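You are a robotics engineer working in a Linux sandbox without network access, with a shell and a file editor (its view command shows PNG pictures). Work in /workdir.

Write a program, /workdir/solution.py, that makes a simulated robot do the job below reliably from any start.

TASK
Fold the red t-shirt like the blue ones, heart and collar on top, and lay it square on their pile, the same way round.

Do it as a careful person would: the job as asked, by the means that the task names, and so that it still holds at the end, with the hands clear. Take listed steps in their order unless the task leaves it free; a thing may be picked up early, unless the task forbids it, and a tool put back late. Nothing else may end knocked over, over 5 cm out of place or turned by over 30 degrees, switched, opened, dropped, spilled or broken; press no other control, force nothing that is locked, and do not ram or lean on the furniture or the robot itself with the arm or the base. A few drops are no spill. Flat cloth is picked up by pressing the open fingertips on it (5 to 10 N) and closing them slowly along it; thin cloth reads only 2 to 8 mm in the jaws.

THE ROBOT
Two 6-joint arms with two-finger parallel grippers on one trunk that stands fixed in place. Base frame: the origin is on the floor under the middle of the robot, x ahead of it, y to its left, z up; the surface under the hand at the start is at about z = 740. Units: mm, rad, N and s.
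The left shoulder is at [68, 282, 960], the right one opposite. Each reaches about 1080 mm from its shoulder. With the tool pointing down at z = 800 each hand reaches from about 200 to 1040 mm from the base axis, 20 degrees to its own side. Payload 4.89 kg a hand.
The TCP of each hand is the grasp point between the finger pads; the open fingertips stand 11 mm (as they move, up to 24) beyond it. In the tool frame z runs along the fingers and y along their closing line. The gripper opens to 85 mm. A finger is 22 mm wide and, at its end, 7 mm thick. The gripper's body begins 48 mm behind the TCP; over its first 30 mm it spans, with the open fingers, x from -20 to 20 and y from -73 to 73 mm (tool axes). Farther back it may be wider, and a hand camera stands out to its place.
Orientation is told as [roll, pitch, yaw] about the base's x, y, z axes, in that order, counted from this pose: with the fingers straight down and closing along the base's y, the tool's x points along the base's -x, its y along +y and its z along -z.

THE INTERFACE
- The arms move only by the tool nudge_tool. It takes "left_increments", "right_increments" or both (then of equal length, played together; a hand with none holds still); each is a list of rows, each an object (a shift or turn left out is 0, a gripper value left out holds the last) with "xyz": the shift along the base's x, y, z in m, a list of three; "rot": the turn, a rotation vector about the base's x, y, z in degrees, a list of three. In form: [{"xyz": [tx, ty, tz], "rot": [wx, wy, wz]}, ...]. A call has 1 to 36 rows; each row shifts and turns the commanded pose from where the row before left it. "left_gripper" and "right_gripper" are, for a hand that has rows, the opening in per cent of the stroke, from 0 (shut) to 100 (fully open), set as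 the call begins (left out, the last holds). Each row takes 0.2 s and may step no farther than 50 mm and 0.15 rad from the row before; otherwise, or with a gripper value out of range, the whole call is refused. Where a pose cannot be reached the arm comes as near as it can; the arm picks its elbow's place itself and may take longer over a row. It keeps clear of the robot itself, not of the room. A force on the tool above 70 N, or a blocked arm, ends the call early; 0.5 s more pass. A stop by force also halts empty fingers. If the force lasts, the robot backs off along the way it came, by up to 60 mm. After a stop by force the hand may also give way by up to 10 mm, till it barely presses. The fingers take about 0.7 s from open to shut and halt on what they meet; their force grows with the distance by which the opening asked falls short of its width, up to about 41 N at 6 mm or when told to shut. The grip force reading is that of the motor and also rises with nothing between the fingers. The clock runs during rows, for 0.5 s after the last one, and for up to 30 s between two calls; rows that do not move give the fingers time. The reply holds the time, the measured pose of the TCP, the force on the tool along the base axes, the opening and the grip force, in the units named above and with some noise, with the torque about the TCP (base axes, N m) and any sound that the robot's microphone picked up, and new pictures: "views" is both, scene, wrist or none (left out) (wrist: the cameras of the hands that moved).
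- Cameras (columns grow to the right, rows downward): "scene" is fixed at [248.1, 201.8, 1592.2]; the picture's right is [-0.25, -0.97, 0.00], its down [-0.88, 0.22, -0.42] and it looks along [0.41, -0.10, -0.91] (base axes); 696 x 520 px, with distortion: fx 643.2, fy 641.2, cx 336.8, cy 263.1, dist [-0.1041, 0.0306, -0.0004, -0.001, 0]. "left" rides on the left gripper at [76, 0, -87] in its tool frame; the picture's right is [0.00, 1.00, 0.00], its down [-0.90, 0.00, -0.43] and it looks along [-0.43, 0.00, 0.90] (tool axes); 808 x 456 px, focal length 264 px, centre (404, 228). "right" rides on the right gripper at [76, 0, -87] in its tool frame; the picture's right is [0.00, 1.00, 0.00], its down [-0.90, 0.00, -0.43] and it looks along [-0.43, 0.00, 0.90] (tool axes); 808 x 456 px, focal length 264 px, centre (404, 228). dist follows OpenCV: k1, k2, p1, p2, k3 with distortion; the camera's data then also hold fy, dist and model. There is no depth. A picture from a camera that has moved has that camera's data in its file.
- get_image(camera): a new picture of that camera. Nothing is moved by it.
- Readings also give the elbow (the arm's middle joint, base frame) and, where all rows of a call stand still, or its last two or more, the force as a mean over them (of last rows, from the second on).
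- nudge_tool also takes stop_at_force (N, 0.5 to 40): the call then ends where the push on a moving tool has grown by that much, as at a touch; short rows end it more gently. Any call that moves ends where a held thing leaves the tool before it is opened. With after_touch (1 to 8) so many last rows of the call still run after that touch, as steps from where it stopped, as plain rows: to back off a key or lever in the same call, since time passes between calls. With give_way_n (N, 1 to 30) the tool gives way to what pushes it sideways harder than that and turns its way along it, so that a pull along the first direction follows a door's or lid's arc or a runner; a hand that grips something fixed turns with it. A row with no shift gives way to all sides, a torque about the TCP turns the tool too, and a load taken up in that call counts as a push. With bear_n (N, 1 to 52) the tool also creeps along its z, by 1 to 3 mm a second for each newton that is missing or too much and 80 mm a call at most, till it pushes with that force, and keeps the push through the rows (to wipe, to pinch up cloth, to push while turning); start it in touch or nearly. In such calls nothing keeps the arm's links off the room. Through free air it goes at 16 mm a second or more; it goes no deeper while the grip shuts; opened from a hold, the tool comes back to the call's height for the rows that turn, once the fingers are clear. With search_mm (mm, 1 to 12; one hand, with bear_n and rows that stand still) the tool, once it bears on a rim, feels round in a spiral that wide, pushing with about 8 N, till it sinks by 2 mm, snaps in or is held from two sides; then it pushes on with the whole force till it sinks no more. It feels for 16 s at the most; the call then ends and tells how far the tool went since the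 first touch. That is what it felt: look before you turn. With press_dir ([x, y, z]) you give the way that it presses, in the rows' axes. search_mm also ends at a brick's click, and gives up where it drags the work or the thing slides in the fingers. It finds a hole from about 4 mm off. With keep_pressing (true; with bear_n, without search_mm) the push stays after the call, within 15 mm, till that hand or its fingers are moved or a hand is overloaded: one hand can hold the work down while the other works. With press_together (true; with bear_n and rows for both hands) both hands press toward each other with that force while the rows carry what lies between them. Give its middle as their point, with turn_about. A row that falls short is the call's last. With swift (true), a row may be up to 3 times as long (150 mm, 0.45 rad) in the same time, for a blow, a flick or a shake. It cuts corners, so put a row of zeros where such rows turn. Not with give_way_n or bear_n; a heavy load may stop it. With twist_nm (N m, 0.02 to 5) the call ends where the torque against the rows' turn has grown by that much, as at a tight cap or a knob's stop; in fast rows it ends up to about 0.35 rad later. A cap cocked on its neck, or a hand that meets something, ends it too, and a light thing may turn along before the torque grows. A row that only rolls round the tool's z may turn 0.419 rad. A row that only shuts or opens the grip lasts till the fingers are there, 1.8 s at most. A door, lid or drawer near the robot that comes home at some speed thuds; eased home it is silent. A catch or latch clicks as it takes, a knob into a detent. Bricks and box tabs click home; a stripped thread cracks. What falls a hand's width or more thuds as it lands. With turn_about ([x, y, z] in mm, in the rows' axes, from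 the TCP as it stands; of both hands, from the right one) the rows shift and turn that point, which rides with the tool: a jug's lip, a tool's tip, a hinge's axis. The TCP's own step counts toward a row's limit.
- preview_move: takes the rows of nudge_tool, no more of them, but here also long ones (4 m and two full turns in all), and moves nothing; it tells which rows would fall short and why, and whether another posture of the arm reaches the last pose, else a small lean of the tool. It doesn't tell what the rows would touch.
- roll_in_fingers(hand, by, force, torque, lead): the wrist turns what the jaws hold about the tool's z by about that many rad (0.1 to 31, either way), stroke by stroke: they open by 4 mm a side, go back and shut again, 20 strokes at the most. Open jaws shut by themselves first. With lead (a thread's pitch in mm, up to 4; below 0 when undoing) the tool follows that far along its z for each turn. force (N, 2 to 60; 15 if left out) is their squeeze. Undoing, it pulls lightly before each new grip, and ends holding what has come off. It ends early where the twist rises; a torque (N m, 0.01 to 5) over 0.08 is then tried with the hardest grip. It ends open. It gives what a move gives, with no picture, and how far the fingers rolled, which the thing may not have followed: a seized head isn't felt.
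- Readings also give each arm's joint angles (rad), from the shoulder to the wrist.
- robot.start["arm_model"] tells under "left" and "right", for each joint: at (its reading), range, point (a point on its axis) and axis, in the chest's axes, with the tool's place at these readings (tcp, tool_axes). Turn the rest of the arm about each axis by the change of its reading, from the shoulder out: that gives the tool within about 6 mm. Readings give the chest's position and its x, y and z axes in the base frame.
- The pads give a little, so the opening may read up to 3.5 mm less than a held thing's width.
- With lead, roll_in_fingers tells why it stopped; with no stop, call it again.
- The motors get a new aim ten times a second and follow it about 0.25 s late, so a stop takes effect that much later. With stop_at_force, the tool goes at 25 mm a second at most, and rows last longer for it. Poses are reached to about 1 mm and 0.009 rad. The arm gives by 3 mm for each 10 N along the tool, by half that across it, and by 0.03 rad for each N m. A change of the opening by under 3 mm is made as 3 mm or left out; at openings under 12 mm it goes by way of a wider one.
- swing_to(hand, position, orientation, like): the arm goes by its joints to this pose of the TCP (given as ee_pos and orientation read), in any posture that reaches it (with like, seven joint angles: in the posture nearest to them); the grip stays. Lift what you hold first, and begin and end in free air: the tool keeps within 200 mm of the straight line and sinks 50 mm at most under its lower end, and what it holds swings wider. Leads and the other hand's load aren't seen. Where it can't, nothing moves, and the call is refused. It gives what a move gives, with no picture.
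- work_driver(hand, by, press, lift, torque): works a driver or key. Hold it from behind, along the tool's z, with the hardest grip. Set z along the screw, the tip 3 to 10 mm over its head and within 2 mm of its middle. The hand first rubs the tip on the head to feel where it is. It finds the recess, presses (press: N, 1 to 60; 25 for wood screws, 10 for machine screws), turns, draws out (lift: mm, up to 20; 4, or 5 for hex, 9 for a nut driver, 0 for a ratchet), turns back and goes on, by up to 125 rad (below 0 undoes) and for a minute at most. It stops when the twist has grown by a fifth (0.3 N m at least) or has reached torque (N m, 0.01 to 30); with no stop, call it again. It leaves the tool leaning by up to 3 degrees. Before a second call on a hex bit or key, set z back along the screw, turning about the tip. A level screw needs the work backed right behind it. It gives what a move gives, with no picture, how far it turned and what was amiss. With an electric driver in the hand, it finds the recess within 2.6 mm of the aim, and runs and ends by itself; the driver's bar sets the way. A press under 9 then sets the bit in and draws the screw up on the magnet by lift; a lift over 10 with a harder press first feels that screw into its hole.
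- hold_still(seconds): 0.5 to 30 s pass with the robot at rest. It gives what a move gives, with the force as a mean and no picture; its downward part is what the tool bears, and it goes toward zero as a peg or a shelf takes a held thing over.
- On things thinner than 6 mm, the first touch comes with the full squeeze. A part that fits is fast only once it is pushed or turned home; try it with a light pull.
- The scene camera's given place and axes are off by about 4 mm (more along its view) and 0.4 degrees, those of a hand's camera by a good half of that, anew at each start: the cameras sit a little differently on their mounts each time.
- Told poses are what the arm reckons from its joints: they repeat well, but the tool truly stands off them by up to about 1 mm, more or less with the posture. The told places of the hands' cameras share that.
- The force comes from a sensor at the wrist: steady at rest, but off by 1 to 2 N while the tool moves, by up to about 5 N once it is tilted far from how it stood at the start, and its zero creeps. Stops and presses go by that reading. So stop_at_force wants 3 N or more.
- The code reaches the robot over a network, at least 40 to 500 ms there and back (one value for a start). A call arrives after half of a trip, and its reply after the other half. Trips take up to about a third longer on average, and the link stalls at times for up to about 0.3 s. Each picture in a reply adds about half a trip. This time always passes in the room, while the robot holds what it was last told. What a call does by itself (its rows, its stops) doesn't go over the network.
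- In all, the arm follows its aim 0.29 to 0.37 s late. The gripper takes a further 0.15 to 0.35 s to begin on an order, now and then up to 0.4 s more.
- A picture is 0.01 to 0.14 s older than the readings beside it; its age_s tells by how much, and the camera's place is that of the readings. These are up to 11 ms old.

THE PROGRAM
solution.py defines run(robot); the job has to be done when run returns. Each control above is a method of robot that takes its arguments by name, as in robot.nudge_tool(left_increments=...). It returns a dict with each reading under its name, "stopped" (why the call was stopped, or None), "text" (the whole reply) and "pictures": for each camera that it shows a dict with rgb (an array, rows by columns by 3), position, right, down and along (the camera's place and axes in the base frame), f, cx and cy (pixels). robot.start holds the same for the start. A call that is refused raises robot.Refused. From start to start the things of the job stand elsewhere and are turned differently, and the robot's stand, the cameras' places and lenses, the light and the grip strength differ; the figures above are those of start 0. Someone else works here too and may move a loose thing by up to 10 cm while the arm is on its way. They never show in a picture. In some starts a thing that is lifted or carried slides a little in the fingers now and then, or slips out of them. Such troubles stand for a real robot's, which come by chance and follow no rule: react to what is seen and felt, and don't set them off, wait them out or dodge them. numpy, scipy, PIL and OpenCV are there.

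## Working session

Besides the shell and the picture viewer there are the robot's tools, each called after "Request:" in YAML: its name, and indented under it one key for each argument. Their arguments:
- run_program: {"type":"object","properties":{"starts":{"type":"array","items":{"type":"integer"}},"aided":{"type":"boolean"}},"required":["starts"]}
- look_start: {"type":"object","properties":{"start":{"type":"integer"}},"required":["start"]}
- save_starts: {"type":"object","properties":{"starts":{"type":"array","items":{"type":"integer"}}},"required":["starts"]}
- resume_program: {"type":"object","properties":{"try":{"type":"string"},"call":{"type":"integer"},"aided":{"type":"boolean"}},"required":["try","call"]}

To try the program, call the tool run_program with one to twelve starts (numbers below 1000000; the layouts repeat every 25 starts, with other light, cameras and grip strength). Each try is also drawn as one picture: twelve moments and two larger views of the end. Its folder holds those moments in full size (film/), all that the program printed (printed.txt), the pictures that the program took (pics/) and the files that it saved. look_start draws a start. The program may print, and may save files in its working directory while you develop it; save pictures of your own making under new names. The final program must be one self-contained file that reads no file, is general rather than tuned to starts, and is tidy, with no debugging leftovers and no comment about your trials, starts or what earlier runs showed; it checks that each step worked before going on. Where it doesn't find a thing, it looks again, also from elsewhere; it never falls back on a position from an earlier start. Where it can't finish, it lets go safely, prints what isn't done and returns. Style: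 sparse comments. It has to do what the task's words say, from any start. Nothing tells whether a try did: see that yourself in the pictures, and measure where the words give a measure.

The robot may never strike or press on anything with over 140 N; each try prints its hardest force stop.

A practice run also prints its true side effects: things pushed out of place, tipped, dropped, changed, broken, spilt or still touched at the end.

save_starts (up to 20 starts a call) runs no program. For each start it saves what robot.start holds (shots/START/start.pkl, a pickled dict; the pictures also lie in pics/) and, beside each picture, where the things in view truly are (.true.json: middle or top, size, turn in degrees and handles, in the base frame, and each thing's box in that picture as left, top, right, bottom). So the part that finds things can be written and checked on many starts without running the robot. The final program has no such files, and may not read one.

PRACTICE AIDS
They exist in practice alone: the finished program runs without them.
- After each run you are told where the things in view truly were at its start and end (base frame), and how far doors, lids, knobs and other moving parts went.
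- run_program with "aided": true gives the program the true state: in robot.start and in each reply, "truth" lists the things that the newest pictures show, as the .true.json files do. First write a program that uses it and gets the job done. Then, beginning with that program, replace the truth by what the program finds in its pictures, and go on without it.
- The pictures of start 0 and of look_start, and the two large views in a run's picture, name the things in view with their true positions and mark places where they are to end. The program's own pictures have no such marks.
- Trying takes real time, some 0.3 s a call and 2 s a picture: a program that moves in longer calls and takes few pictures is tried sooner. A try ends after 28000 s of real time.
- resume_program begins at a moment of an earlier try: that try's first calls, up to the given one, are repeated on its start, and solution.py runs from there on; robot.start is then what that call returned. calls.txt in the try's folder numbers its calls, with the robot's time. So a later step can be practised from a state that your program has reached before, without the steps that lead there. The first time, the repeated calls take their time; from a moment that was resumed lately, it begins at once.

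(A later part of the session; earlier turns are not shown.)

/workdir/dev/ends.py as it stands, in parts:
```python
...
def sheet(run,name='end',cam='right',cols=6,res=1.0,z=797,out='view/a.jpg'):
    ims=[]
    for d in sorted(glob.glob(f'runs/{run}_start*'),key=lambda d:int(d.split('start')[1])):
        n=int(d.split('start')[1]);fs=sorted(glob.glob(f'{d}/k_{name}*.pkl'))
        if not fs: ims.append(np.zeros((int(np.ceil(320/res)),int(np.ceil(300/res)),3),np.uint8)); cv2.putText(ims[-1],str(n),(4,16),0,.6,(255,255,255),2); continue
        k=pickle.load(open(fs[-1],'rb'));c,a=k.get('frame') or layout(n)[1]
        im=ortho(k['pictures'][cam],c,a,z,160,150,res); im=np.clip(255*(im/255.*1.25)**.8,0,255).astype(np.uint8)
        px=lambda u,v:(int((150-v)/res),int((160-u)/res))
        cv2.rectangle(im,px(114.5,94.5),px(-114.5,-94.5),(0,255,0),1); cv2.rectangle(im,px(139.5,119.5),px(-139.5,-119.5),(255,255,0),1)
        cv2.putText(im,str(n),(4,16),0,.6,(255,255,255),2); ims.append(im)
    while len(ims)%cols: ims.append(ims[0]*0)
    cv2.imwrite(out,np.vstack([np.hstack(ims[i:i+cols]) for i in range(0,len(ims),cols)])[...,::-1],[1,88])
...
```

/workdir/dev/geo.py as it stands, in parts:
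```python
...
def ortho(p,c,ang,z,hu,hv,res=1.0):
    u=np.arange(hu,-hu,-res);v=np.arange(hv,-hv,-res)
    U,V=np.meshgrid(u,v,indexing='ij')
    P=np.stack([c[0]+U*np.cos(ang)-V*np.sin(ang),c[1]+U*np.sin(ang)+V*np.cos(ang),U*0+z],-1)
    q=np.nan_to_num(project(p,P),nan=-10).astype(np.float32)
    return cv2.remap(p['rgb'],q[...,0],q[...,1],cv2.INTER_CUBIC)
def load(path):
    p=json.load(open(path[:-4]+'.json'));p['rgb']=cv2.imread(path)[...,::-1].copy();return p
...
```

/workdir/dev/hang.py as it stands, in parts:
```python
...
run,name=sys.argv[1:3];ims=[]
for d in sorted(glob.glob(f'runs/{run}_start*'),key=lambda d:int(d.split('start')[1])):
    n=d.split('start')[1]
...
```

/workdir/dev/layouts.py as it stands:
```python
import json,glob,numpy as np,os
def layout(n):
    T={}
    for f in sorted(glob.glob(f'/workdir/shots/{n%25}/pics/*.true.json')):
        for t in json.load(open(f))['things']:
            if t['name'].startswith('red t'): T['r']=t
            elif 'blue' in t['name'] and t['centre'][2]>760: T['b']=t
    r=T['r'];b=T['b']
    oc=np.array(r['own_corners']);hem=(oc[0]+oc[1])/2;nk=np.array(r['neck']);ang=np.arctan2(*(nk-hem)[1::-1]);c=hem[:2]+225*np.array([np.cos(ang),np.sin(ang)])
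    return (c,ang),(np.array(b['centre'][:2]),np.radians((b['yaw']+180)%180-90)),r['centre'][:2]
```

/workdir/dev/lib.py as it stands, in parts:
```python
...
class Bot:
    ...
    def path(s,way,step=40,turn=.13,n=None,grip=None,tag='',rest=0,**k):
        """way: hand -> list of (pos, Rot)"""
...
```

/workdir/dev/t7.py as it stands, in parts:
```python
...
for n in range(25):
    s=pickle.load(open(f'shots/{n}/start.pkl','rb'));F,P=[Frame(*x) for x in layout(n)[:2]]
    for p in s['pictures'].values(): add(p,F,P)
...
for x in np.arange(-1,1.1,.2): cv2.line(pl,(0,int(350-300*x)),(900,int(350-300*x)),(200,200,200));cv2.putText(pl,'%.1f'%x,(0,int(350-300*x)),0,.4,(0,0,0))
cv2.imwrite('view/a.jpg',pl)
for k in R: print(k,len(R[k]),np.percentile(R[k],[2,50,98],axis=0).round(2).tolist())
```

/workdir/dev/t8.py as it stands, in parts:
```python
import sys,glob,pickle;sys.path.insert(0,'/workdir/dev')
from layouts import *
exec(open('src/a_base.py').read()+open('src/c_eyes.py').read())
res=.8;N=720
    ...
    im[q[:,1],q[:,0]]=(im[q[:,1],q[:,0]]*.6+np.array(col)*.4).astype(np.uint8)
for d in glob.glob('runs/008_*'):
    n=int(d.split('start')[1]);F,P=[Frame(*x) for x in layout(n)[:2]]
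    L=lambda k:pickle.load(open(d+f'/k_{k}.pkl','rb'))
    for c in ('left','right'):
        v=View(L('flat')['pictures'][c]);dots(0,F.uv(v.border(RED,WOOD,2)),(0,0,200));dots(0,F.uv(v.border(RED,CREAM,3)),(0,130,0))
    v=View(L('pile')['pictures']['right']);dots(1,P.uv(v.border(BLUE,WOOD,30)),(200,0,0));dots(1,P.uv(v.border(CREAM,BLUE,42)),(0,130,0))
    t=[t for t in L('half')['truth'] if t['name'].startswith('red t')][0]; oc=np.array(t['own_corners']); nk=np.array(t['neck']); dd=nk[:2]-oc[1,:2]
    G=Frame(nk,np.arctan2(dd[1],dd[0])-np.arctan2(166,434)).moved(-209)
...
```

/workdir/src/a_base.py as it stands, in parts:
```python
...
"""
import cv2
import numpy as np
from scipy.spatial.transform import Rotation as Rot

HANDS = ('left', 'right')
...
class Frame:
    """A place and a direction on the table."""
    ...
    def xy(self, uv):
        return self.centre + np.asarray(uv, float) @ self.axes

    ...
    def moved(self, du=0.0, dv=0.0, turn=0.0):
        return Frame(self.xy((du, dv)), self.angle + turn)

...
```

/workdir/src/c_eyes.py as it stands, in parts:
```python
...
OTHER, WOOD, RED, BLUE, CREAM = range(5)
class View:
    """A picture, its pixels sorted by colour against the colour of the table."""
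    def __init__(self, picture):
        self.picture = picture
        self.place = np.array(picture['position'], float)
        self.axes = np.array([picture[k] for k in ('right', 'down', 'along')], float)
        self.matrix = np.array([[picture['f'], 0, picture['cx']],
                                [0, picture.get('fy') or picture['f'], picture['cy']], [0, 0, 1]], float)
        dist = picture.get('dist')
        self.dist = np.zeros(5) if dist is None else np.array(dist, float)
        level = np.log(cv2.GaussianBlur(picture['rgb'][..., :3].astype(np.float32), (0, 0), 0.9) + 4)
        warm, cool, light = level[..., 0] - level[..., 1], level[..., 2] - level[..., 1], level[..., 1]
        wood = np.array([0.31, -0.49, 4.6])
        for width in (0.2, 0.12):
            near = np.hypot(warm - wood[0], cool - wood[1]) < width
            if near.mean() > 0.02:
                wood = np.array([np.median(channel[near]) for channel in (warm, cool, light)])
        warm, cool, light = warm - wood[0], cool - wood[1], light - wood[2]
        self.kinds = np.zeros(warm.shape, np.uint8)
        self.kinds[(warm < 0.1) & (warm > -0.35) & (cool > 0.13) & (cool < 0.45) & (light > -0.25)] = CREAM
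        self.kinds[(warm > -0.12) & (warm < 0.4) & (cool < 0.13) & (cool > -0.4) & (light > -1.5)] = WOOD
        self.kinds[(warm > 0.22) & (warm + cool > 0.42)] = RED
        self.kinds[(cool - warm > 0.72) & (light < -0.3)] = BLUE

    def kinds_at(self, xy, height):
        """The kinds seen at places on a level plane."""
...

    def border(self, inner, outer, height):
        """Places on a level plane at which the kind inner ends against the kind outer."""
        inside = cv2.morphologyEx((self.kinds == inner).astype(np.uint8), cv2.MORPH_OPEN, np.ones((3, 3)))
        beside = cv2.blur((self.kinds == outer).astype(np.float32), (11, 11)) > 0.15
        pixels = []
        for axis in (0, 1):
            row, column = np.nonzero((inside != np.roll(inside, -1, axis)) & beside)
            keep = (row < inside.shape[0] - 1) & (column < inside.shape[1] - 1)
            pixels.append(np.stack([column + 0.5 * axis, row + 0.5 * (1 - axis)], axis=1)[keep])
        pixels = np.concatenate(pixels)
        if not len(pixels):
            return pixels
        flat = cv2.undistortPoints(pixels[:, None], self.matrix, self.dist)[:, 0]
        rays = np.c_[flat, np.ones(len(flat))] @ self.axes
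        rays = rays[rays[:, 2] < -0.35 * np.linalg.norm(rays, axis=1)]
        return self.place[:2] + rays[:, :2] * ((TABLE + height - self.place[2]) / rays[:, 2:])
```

View /workdir/view/a.png

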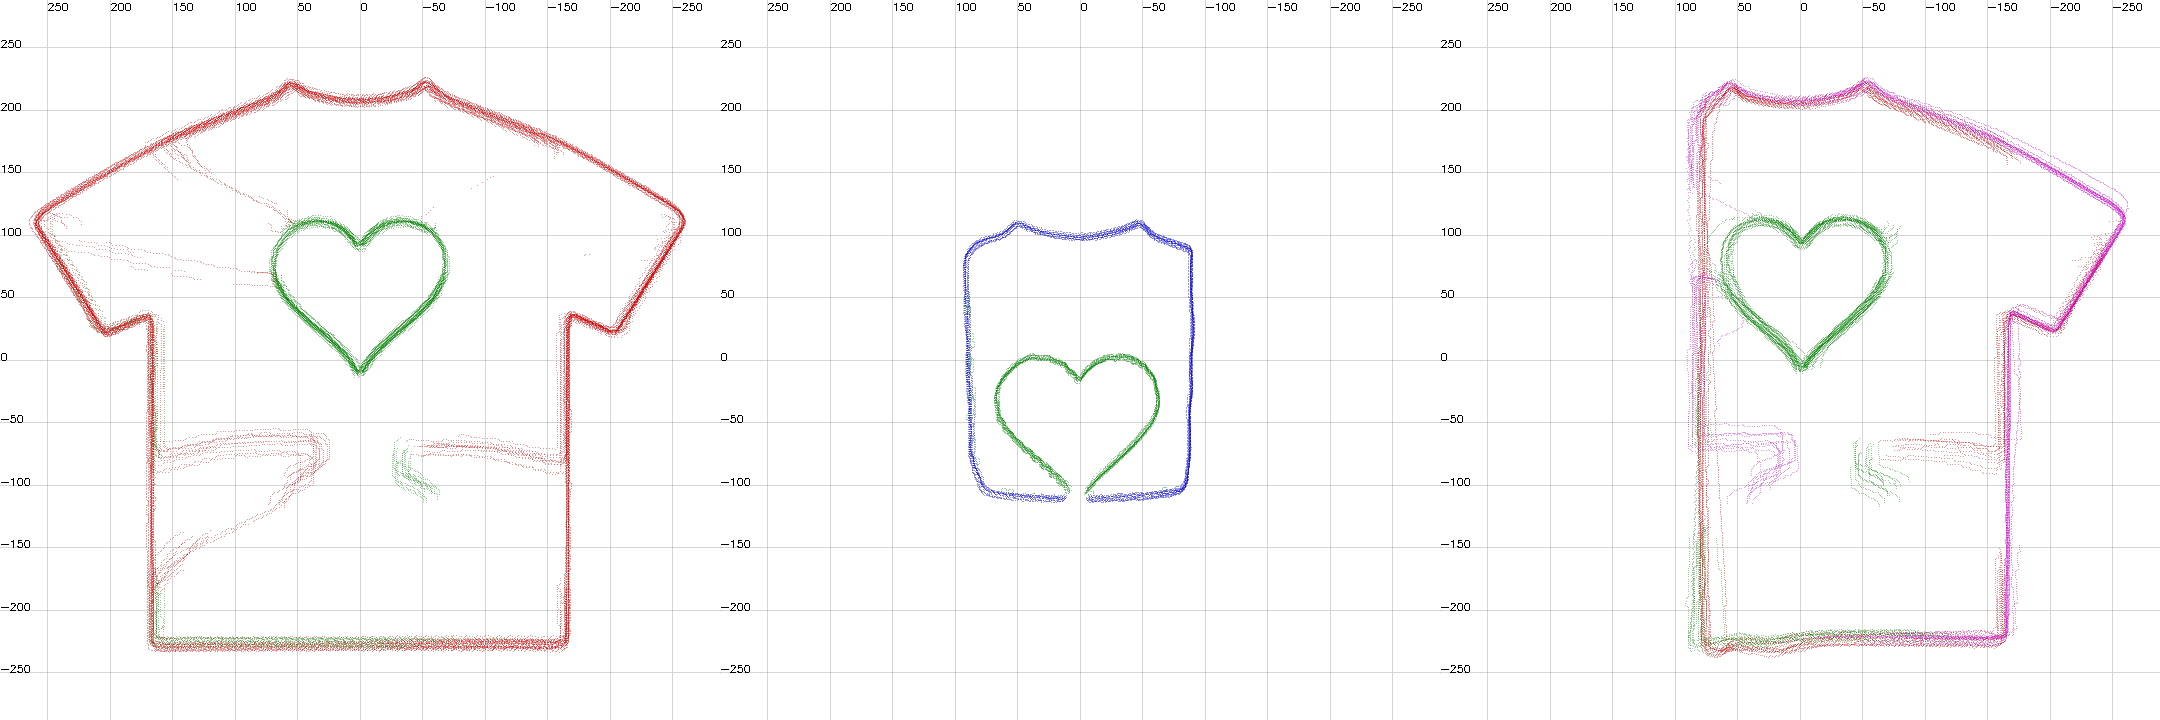

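```bash
cd /workdir && python3 - <<'E'
s=open('src/c_eyes.py').read()
s=s.replace("""    def border(self, inner, outer, height):
        \"\"\"Places on a level plane at which the kind inner ends against the kind outer.\"\"\"""","""    def border(self, inner, outer, height):
        \"\"\"Places on a level plane at which the kind inner ends against one of the kinds outer.\"\"\"""")
s=s.replace("cv2.blur((self.kinds == outer).astype(np.float32), (11, 11)) > 0.15","cv2.blur(np.isin(self.kinds, outer).astype(np.float32), (11, 11)) > 0.15")
s=s.replace("(light > -1.5)] = WOOD","(light > -1.1)] = WOOD")
s+='''COLLAR = [(207, 0), (209, 25), (214, 42), (222, 54)]
OPEN_SIDE = COLLAR + [(208, 76), (172, 163), (120, 252), (111, 259), (22, 204), (36, 168), (-226, 166)]
FOLDED_SIDE = COLLAR + [(196, 83), (-227, 83)]
PACKET_SIDE = [(98, 0), (101, 28), (110, 48), (99, 62), (89, 89), (-95, 87), (-106, 78), (-111, 1)]
HEART = [(92, 0), (106, 15), (112, 35), (105, 56), (90, 67), (70, 68), (48, 58), (30, 41), (-10, 0.1)]
CELL = 8.0
Match = namedtuple('Match', 'frame traced agreed spill')


def grid(u_range, v_range, step):
    return np.stack(np.meshgrid(np.arange(*u_range, step), np.arange(*v_range, step), indexing='ij'), axis=-1)


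def loop(left, right):
    return np.concatenate([np.array(left, float), np.array(right[:0:-1], float) * (1, -1)])


def dotted(polygon):
    """Points 2 mm apart along a polygon, and its normals there."""
    points, normals = [], []
    for start, end in zip(polygon, np.roll(polygon, -1, axis=0)):
        length = np.linalg.norm(end - start)
        count = int(length // 2) + 1
        points += list(np.linspace(start, end, count, endpoint=False))
        normals += [np.array([end[1] - start[1], start[0] - end[0]]) / length] * count
    return np.array(points), np.array(normals)


def depth_in(polygon, uv):
    corners = polygon.astype(np.float32)
    depths = [cv2.pointPolygonTest(corners, (float(u), float(v)), True) for u, v in uv.reshape(-1, 2)]
    return np.reshape(depths, uv.shape[:-1])


class Shape:
    """What a shirt looks like from above in one of its states."""

    def __init__(self, kind, left, right, edge_height, top_height, heart_shift=0.0):
        self.kind, self.heights = kind, (edge_height, top_height)
        self.polygons = loop(left, right), loop(HEART, HEART) + (heart_shift, 0)
        self.lines = [dotted(polygon) for polygon in self.polygons]
        self.radius = CELL * np.ceil(np.linalg.norm(self.polygons[0], axis=1).max() / CELL + 5)
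        self.cells = grid(*[(-self.radius, self.radius + 1)] * 2, CELL)
        self.depth, self.heart_depth = (depth_in(polygon, self.cells) for polygon in self.polygons)

    def search(self, views):
        """The likeliest place and direction anywhere on the table."""
        cells = grid((100, 1300), (-1100, 800), CELL)
        seen = np.array([view.kinds_at(cells, self.heights[1]) for view in views])
        cloth, cream, wood = ((seen == kind).any(axis=0).astype(np.float32) for kind in (self.kind, CREAM, WOOD))
        heart = (self.heart_depth > 0) & (self.depth > 0)
        around = (self.depth < 0) & (self.depth > -36)
        layers = [(cloth - wood, ((self.depth > 0) & ~heart) - 1.0 * around), (cream * (1 - wood) - cloth - wood, 1.0 * heart)]
        middle = (self.radius / CELL,) * 2
        best = (-np.inf,)
        for degrees in range(-180, 180, 6):
            turn = cv2.getRotationMatrix2D(middle, degrees, 1)
            score = sum(cv2.filter2D(found, -1, cv2.warpAffine(wanted.astype(np.float32), turn, wanted.shape),
                                     borderType=cv2.BORDER_CONSTANT) for found, wanted in layers)
            if score.max() > best[0]:
                best = (score.max(), Frame(cells.reshape(-1, 2)[score.argmax()], np.radians(degrees)))
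        return best[1]

    def fit(self, views, frame):
        """Draws the outline and the heart onto the borders seen, and tells how well they agree."""
        borders = [np.concatenate([view.border(self.kind, outer, height) for view in views])
                   for outer, height in zip(([WOOD, CREAM], [CREAM]), self.heights)]
        trees = [cKDTree(points) for points, _ in self.lines]
        for reach in (24, 24, 16, 16, 10, 10, 10, 8, 8):
            system, wanted = np.diag([1.0, 1.0, 1e4]), np.zeros(3)
            for found, tree, (points, normals) in zip(borders, trees, self.lines):
                uv = frame.uv(found)
                gap, index = tree.query(uv, distance_upper_bound=reach)
                uv, gap, index = uv[gap < reach], gap[gap < reach], index[gap < reach]
                crowd = np.bincount(index // 8, minlength=len(points))[index // 8]
                weight = (1 - (gap / reach) ** 2) ** 2 * 16 / np.maximum(crowd, 8)
                normal = normals[index]
                slope = np.c_[normal, uv[:, 0] * normal[:, 1] - uv[:, 1] * normal[:, 0]]
                system += (slope.T * weight) @ slope
                wanted += (slope.T * weight) @ ((uv - points[index]) * normal).sum(axis=1)
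            frame = frame.moved(*np.linalg.solve(system, wanted))
        traced = np.concatenate([cKDTree(frame.uv(found)).query(points)[0] < 8
                                 for found, (points, _) in zip(borders, self.lines)]).mean()
        seen = np.array([view.kinds_at(frame.xy(self.cells), self.heights[1]) for view in views])
        cloth, cream, wood = ((seen == kind).any(axis=0) for kind in (self.kind, CREAM, WOOD))
        body, heart = (self.depth > 10) & (self.heart_depth < -10), (self.depth > 10) & (self.heart_depth > 10)
        agreed = min((cloth & body).sum() / (1 + ((cloth | wood) & body).sum()),
                     ((cream & heart).sum() + 5) / (5 + ((cream | cloth | wood) & heart).sum()))
        spill = (cloth & ~wood & (self.depth < -15)).sum() * CELL ** 2
        return Match(frame, traced, agreed, spill)

    def find(self, views):
        return self.fit(views, self.search(views))


PILE_HEIGHT = 42.0
FLAT = Shape(RED, OPEN_SIDE, OPEN_SIDE, 2, 3)
HALF = Shape(RED, FOLDED_SIDE, OPEN_SIDE, 5, 8)
STRIP = Shape(RED, FOLDED_SIDE, FOLDED_SIDE, 8, 11)
PILE = Shape(BLUE, PACKET_SIDE, PACKET_SIDE, 31, PILE_HEIGHT, -109)


'''
open('src/c_eyes.py','w').write(s)
s=open('src/a_base.py').read()
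s=s.replace('import cv2\nimport numpy as np\n','from collections import namedtuple\n\nimport cv2\nimport numpy as np\nfrom scipy.spatial import cKDTree\n')
open('src/a_base.py','w').write(s)
E
cat > dev/t9.py <<'E'
import sys,glob,pickle,time;sys.path.insert(0,'/workdir/dev')
from layouts import *
t=time.time()
exec(open('src/a_base.py').read()+open('src/c_eyes.py').read());print('load',time.time()-t)
def fm(m,T): return '%4.0f %4.0f %5.1f t%.2f a%.2f s%-5d'%(*T.uv(m.frame.centre),np.degrees(Frame((0,0),m.frame.angle-T.angle).angle),m.traced,m.agreed,m.spill)
t=time.time()
for n in range(25):
    s=pickle.load(open(f'shots/{n}/start.pkl','rb'));F,P=[Frame(*x) for x in layout(n)[:2]];vs=[View(p) for p in s['pictures'].values()]
    print(n,fm(FLAT.find(vs),F),'|',fm(PILE.find(vs),P))
print((time.time()-t)/25)
for d in sorted(glob.glob('runs/008_*')):
    n=int(d.split('start')[1]);F,P=[Frame(*x) for x in layout(n)[:2]]
    L=lambda k,cs=('left','right'):[View(p) for c,p in pickle.load(open(d+f'/k_{k}.pkl','rb'))['pictures'].items() if c in cs]
    h=HALF.find(L('half'));st=STRIP.find(L('strip'))
    print(n,fm(FLAT.find(L('flat')),F),'|',fm(FLAT.fit(L('f1hover'),F),F),'| H',fm(h,h.frame)[15:],fm(HALF.fit(L('f2hover'),h.frame),h.frame),'| S',fm(st,st.frame)[15:],fm(STRIP.fit(L('f3hover'),st.frame),st.frame),'| P',fm(PILE.find(L('pile',['right'])),P),fm(PILE.find(L('f3over',['right'])),P))
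E
python3 dev/t9.py
```

```text
load 0.39827680587768555
0   -2    1   0.1 t1.00 a1.00 s0     |    1    9  -1.6 t0.83 a1.00 s0    
1    0   -4   0.4 t0.98 a1.00 s0     |    3    3   0.6 t1.00 a1.00 s0    
2    5    3   0.1 t0.96 a1.00 s0     |    6    7   0.6 t1.00 a1.00 s64   
3    2   -0  -0.2 t1.00 a1.00 s0     |   -0    4   2.1 t0.83 a1.00 s64   
4   -1    1  -0.2 t1.00 a1.00 s0     |   -0    6   1.5 t0.91 a1.00 s0    
5    6   -2   0.3 t1.00 a1.00 s0     |    3    3  -0.3 t0.98 a0.99 s0    
6    2   -4  -0.2 t0.99 a1.00 s0     |   -1   -0  -1.0 t0.97 a1.00 s64   
7    5    2  -0.2 t0.93 a1.00 s0     |    5    8   3.8 t0.89 a1.00 s0    
8   -5    1  -0.3 t1.00 a1.00 s0     |   -4    6   3.0 t0.89 a1.00 s256  
9   -0   -0   0.0 t1.00 a1.00 s0     |    1    6  -0.3 t0.91 a1.00 s0    
10    2    4   0.4 t1.00 a1.00 s0     |    1    6  -0.0 t1.00 a1.00 s0    
11    1   -1   0.1 t0.99 a1.00 s0     |   -1    6   0.8 t0.93 a0.99 s0    
12    2   -4   0.1 t1.00 a1.00 s0     |   -2    9  -1.1 t0.87 a1.00 s0    
13    3    3   0.3 t1.00 a1.00 s64    |   -4   12   2.4 t0.95 a1.00 s256  
14    3    3  -0.4 t1.00 a1.00 s0     |    1    6  -0.3 t0.93 a0.99 s0    
15   -2    3  -0.3 t1.00 a1.00 s0     |   -4    2   0.1 t1.00 a1.00 s0    
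16   -1   -0  -0.3 t1.00 a1.00 s0     |   -1    8  -1.6 t0.92 a1.00 s0    
17   18    0  -0.1 t1.00 a1.00 s0     |   15    3  -0.7 t1.00 a1.00 s0    
18    0   -1   0.0 t1.00 a1.00 s0     |    1    5  -0.5 t0.95 a1.00 s384  
19   -6   -5   0.2 t1.00 a1.00 s0     |    1    9   0.1 t0.98 a1.00 s0    
20    1    2  -0.5 t1.00 a1.00 s0     |    2    3  -0.7 t1.00 a1.00 s0    
21    0   -3  -0.2 t1.00 a1.00 s0     |   -2    3   0.5 t0.92 a1.00 s0    
22    5   -2   0.1 t1.00 a1.00 s0     |    5    3   1.3 t0.95 a1.00 s256  
23    2   -1  -0.3 t0.95 a1.00 s0     |   -1    3  -0.4 t0.77 a0.99 s64   
24    0    3   0.6 t1.00 a1.00 s0     |   -2    4  -0.9 t0.99 a0.99 s64   
0.7661419868469238
0    2    2   0.3 t1.00 a1.00 s0     |   -1   -0   0.2 t0.84 a1.00 s64    | H  t1.00 a1.00 s0       -6    0   0.5 t0.82 a1.00 s64    | S  t0.94 a1.00 s0       -2    2  -1.4 t0.80 a0.99 s64    | P    4    1  -0.0 t0.97 a1.00 s0        7    1   0.2 t0.76 a0.99 s0    
1    0    1   0.4 t1.00 a1.00 s0     |    2   -1   0.1 t0.82 a1.00 s128   | H  t1.00 a1.00 s64       0   -3  -0.5 t0.84 a0.99 s64    | S  t0.84 a1.00 s0       -3   -1   0.6 t0.74 a0.97 s0     | P    3    2   0.6 t0.98 a1.00 s0        5    1   0.1 t0.81 a0.99 s0    
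11    1   -0   0.2 t1.00 a1.00 s0     |    1   -1  -0.0 t0.85 a0.98 s0     | H  t1.00 a1.00 s0       -0    1  -0.1 t0.85 a0.98 s64    | S  t0.97 a0.97 s0       -2    1   0.5 t0.88 a0.91 s0     | P    3    1   0.6 t0.99 a1.00 s0        4    0   0.4 t0.81 a0.99 s0    
12   -2   -1   0.1 t1.00 a1.00 s0     |   -0   -3   0.1 t0.68 a1.00 s64    | H  t1.00 a1.00 s64       2    2  -0.5 t0.83 a0.95 s0     | S  t0.92 a0.99 s0       -1    5  -1.9 t0.67 a0.93 s0     | P    1   -0   0.5 t0.98 a1.00 s0        5   -1   0.4 t0.80 a0.99 s0    
13    1    0  -0.2 t1.00 a1.00 s0     |    0    3  -0.2 t0.87 a1.00 s64    | H  t1.00 a1.00 s0       -0    1  -0.6 t0.85 a1.00 s0     | S  t0.89 a1.00 s0       -1    1  -1.6 t0.79 a0.94 s0     | P   -1    0  -0.2 t0.98 a1.00 s0        1    0  -1.0 t0.72 a0.95 s0    
17    1    1  -0.0 t1.00 a1.00 s0     |   -0    1  -0.0 t0.85 a0.99 s0     | H  t1.00 a1.00 s0       -2    2   0.0 t0.84 a0.99 s64    | S  t0.98 a0.99 s0       -3    1  -0.4 t0.92 a0.94 s0     | P    1    0   0.1 t0.99 a1.00 s0        3    0   0.3 t0.79 a0.99 s0    
18   -0    0   0.1 t1.00 a1.00 s0     |    1   -1   0.0 t0.79 a1.00 s128   | H  t0.92 a0.99 s0        1    2  -0.7 t0.79 a1.00 s0     | S  t0.81 a0.97 s0        2    1   0.6 t0.59 a0.86 s0     | P    1    1   0.4 t0.92 a1.00 s0        2    1   0.4 t0.76 a0.97 s0    
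2   -0    0  -0.0 t1.00 a1.00 s0     |    0    0  -0.0 t0.86 a1.00 s192   | H  t0.93 a0.98 s0        0    1  -0.1 t0.85 a0.98 s0     | S  t0.96 a1.00 s0       -2   -1   0.2 t0.80 a0.95 s64    | P    0    1   0.2 t0.98 a1.00 s0        0    3   0.1 t0.80 a0.99 s0    
23   -1    1  -0.1 t1.00 a1.00 s0     |    2   -3  -0.2 t0.83 a1.00 s0     | H  t0.97 a1.00 s64       1   -1  -0.5 t0.79 a0.99 s0     | S  t0.92 a0.97 s0       -0   -1  -1.5 t0.79 a0.96 s64    | P    0    2  -0.3 t0.99 a1.00 s0        1    3  -0.6 t0.79 a0.99 s0    
24   -0    1  -0.2 t1.00 a1.00 s0     |    3   -0  -0.4 t0.85 a0.99 s192   | H  t0.99 a1.00 s0        3    4   0.1 t0.85 a0.98 s0     | S  t0.97 a0.98 s0       -5    2   0.3 t0.73 a0.88 s0     | P   -1    2   0.3 t0.98 a1.00 s0        1    3  -0.1 t0.78 a0.97 s0    
5    1    1  -0.3 t1.00 a1.00 s0     |   -2    0  -0.1 t0.71 a1.00 s128   | H  t1.00 a1.00 s0       -4    3   0.8 t0.82 a0.99 s64    | S  t0.94 a1.00 s0       -3    8  -0.6 t0.67 a0.88 s0     | P    0    0  -0.0 t0.98 a1.00 s0        5    0   0.9 t0.75 a0.99 s0    
9   -1    1   0.2 t1.00 a1.00 s0     |    0   -1  -0.4 t0.84 a0.99 s64    | H  t1.00 a1.00 s0        1    1  -0.9 t0.86 a1.00 s0     | S  t0.94 a0.99 s0       -3    1  -1.1 t0.85 a0.97 s0     | P    2    0   0.1 t0.98 a1.00 s0        4    1   0.7 t0.77 a0.99 s0    
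```

```bash
cd /workdir && cat > dev/strips.py <<'E'
import sys,glob,pickle;sys.path.insert(0,'/workdir/dev')
from geo import ortho
exec(open('src/a_base.py').read()+open('src/c_eyes.py').read())
run=sys.argv[1];name=sys.argv[2] if len(sys.argv)>2 else 'strip';ims=[];res=1.0
for d in sorted(glob.glob(f'runs/{run}_start*'),key=lambda d:int(d.split('start')[1])):
    n=d.split('start')[1]
    try:k=pickle.load(open(sorted(glob.glob(f'{d}/k_{name}*.pkl'))[-1],'rb'))
    except: continue
    P=k['pictures'];F=STRIP.find([View(P[c]) for c in HANDS]).frame
    a,b=[ortho(P[c],F.centre,F.angle,749,250,140,res) for c in HANDS];im=a.copy();im[:,140:]=b[:,140:]
    im=np.clip(255*(im/255.*1.4)**.8,0,255).astype(np.uint8)
    for v in (-83,83): cv2.line(im,(140-v,0),(140-v,500),(0,255,0),1)
    cv2.line(im,(0,250),(20,250),(0,255,0),1)
    t=[t for t in k.get('truth',[]) if t['name'].startswith('red t')]
    if t:
        for i,c in enumerate(F.uv(np.array(t[0]['own_corners'])[:,:2])): cv2.circle(im,(int(140-c[1]),int(250-c[0])),4,(0,255,255) if i in (0,3) else (255,255,0),-1)
    cv2.putText(im,n,(4,16),0,.6,(255,255,255),2);ims.append(im)
while len(ims)%6: ims.append(ims[0]*0)
cv2.imwrite('view/a.jpg',np.vstack([np.hstack(ims[i:i+6]) for i in range(0,len(ims),6)])[...,::-1],[1,85])
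E
python3 dev/strips.py 008
```

```text
(no output)
```

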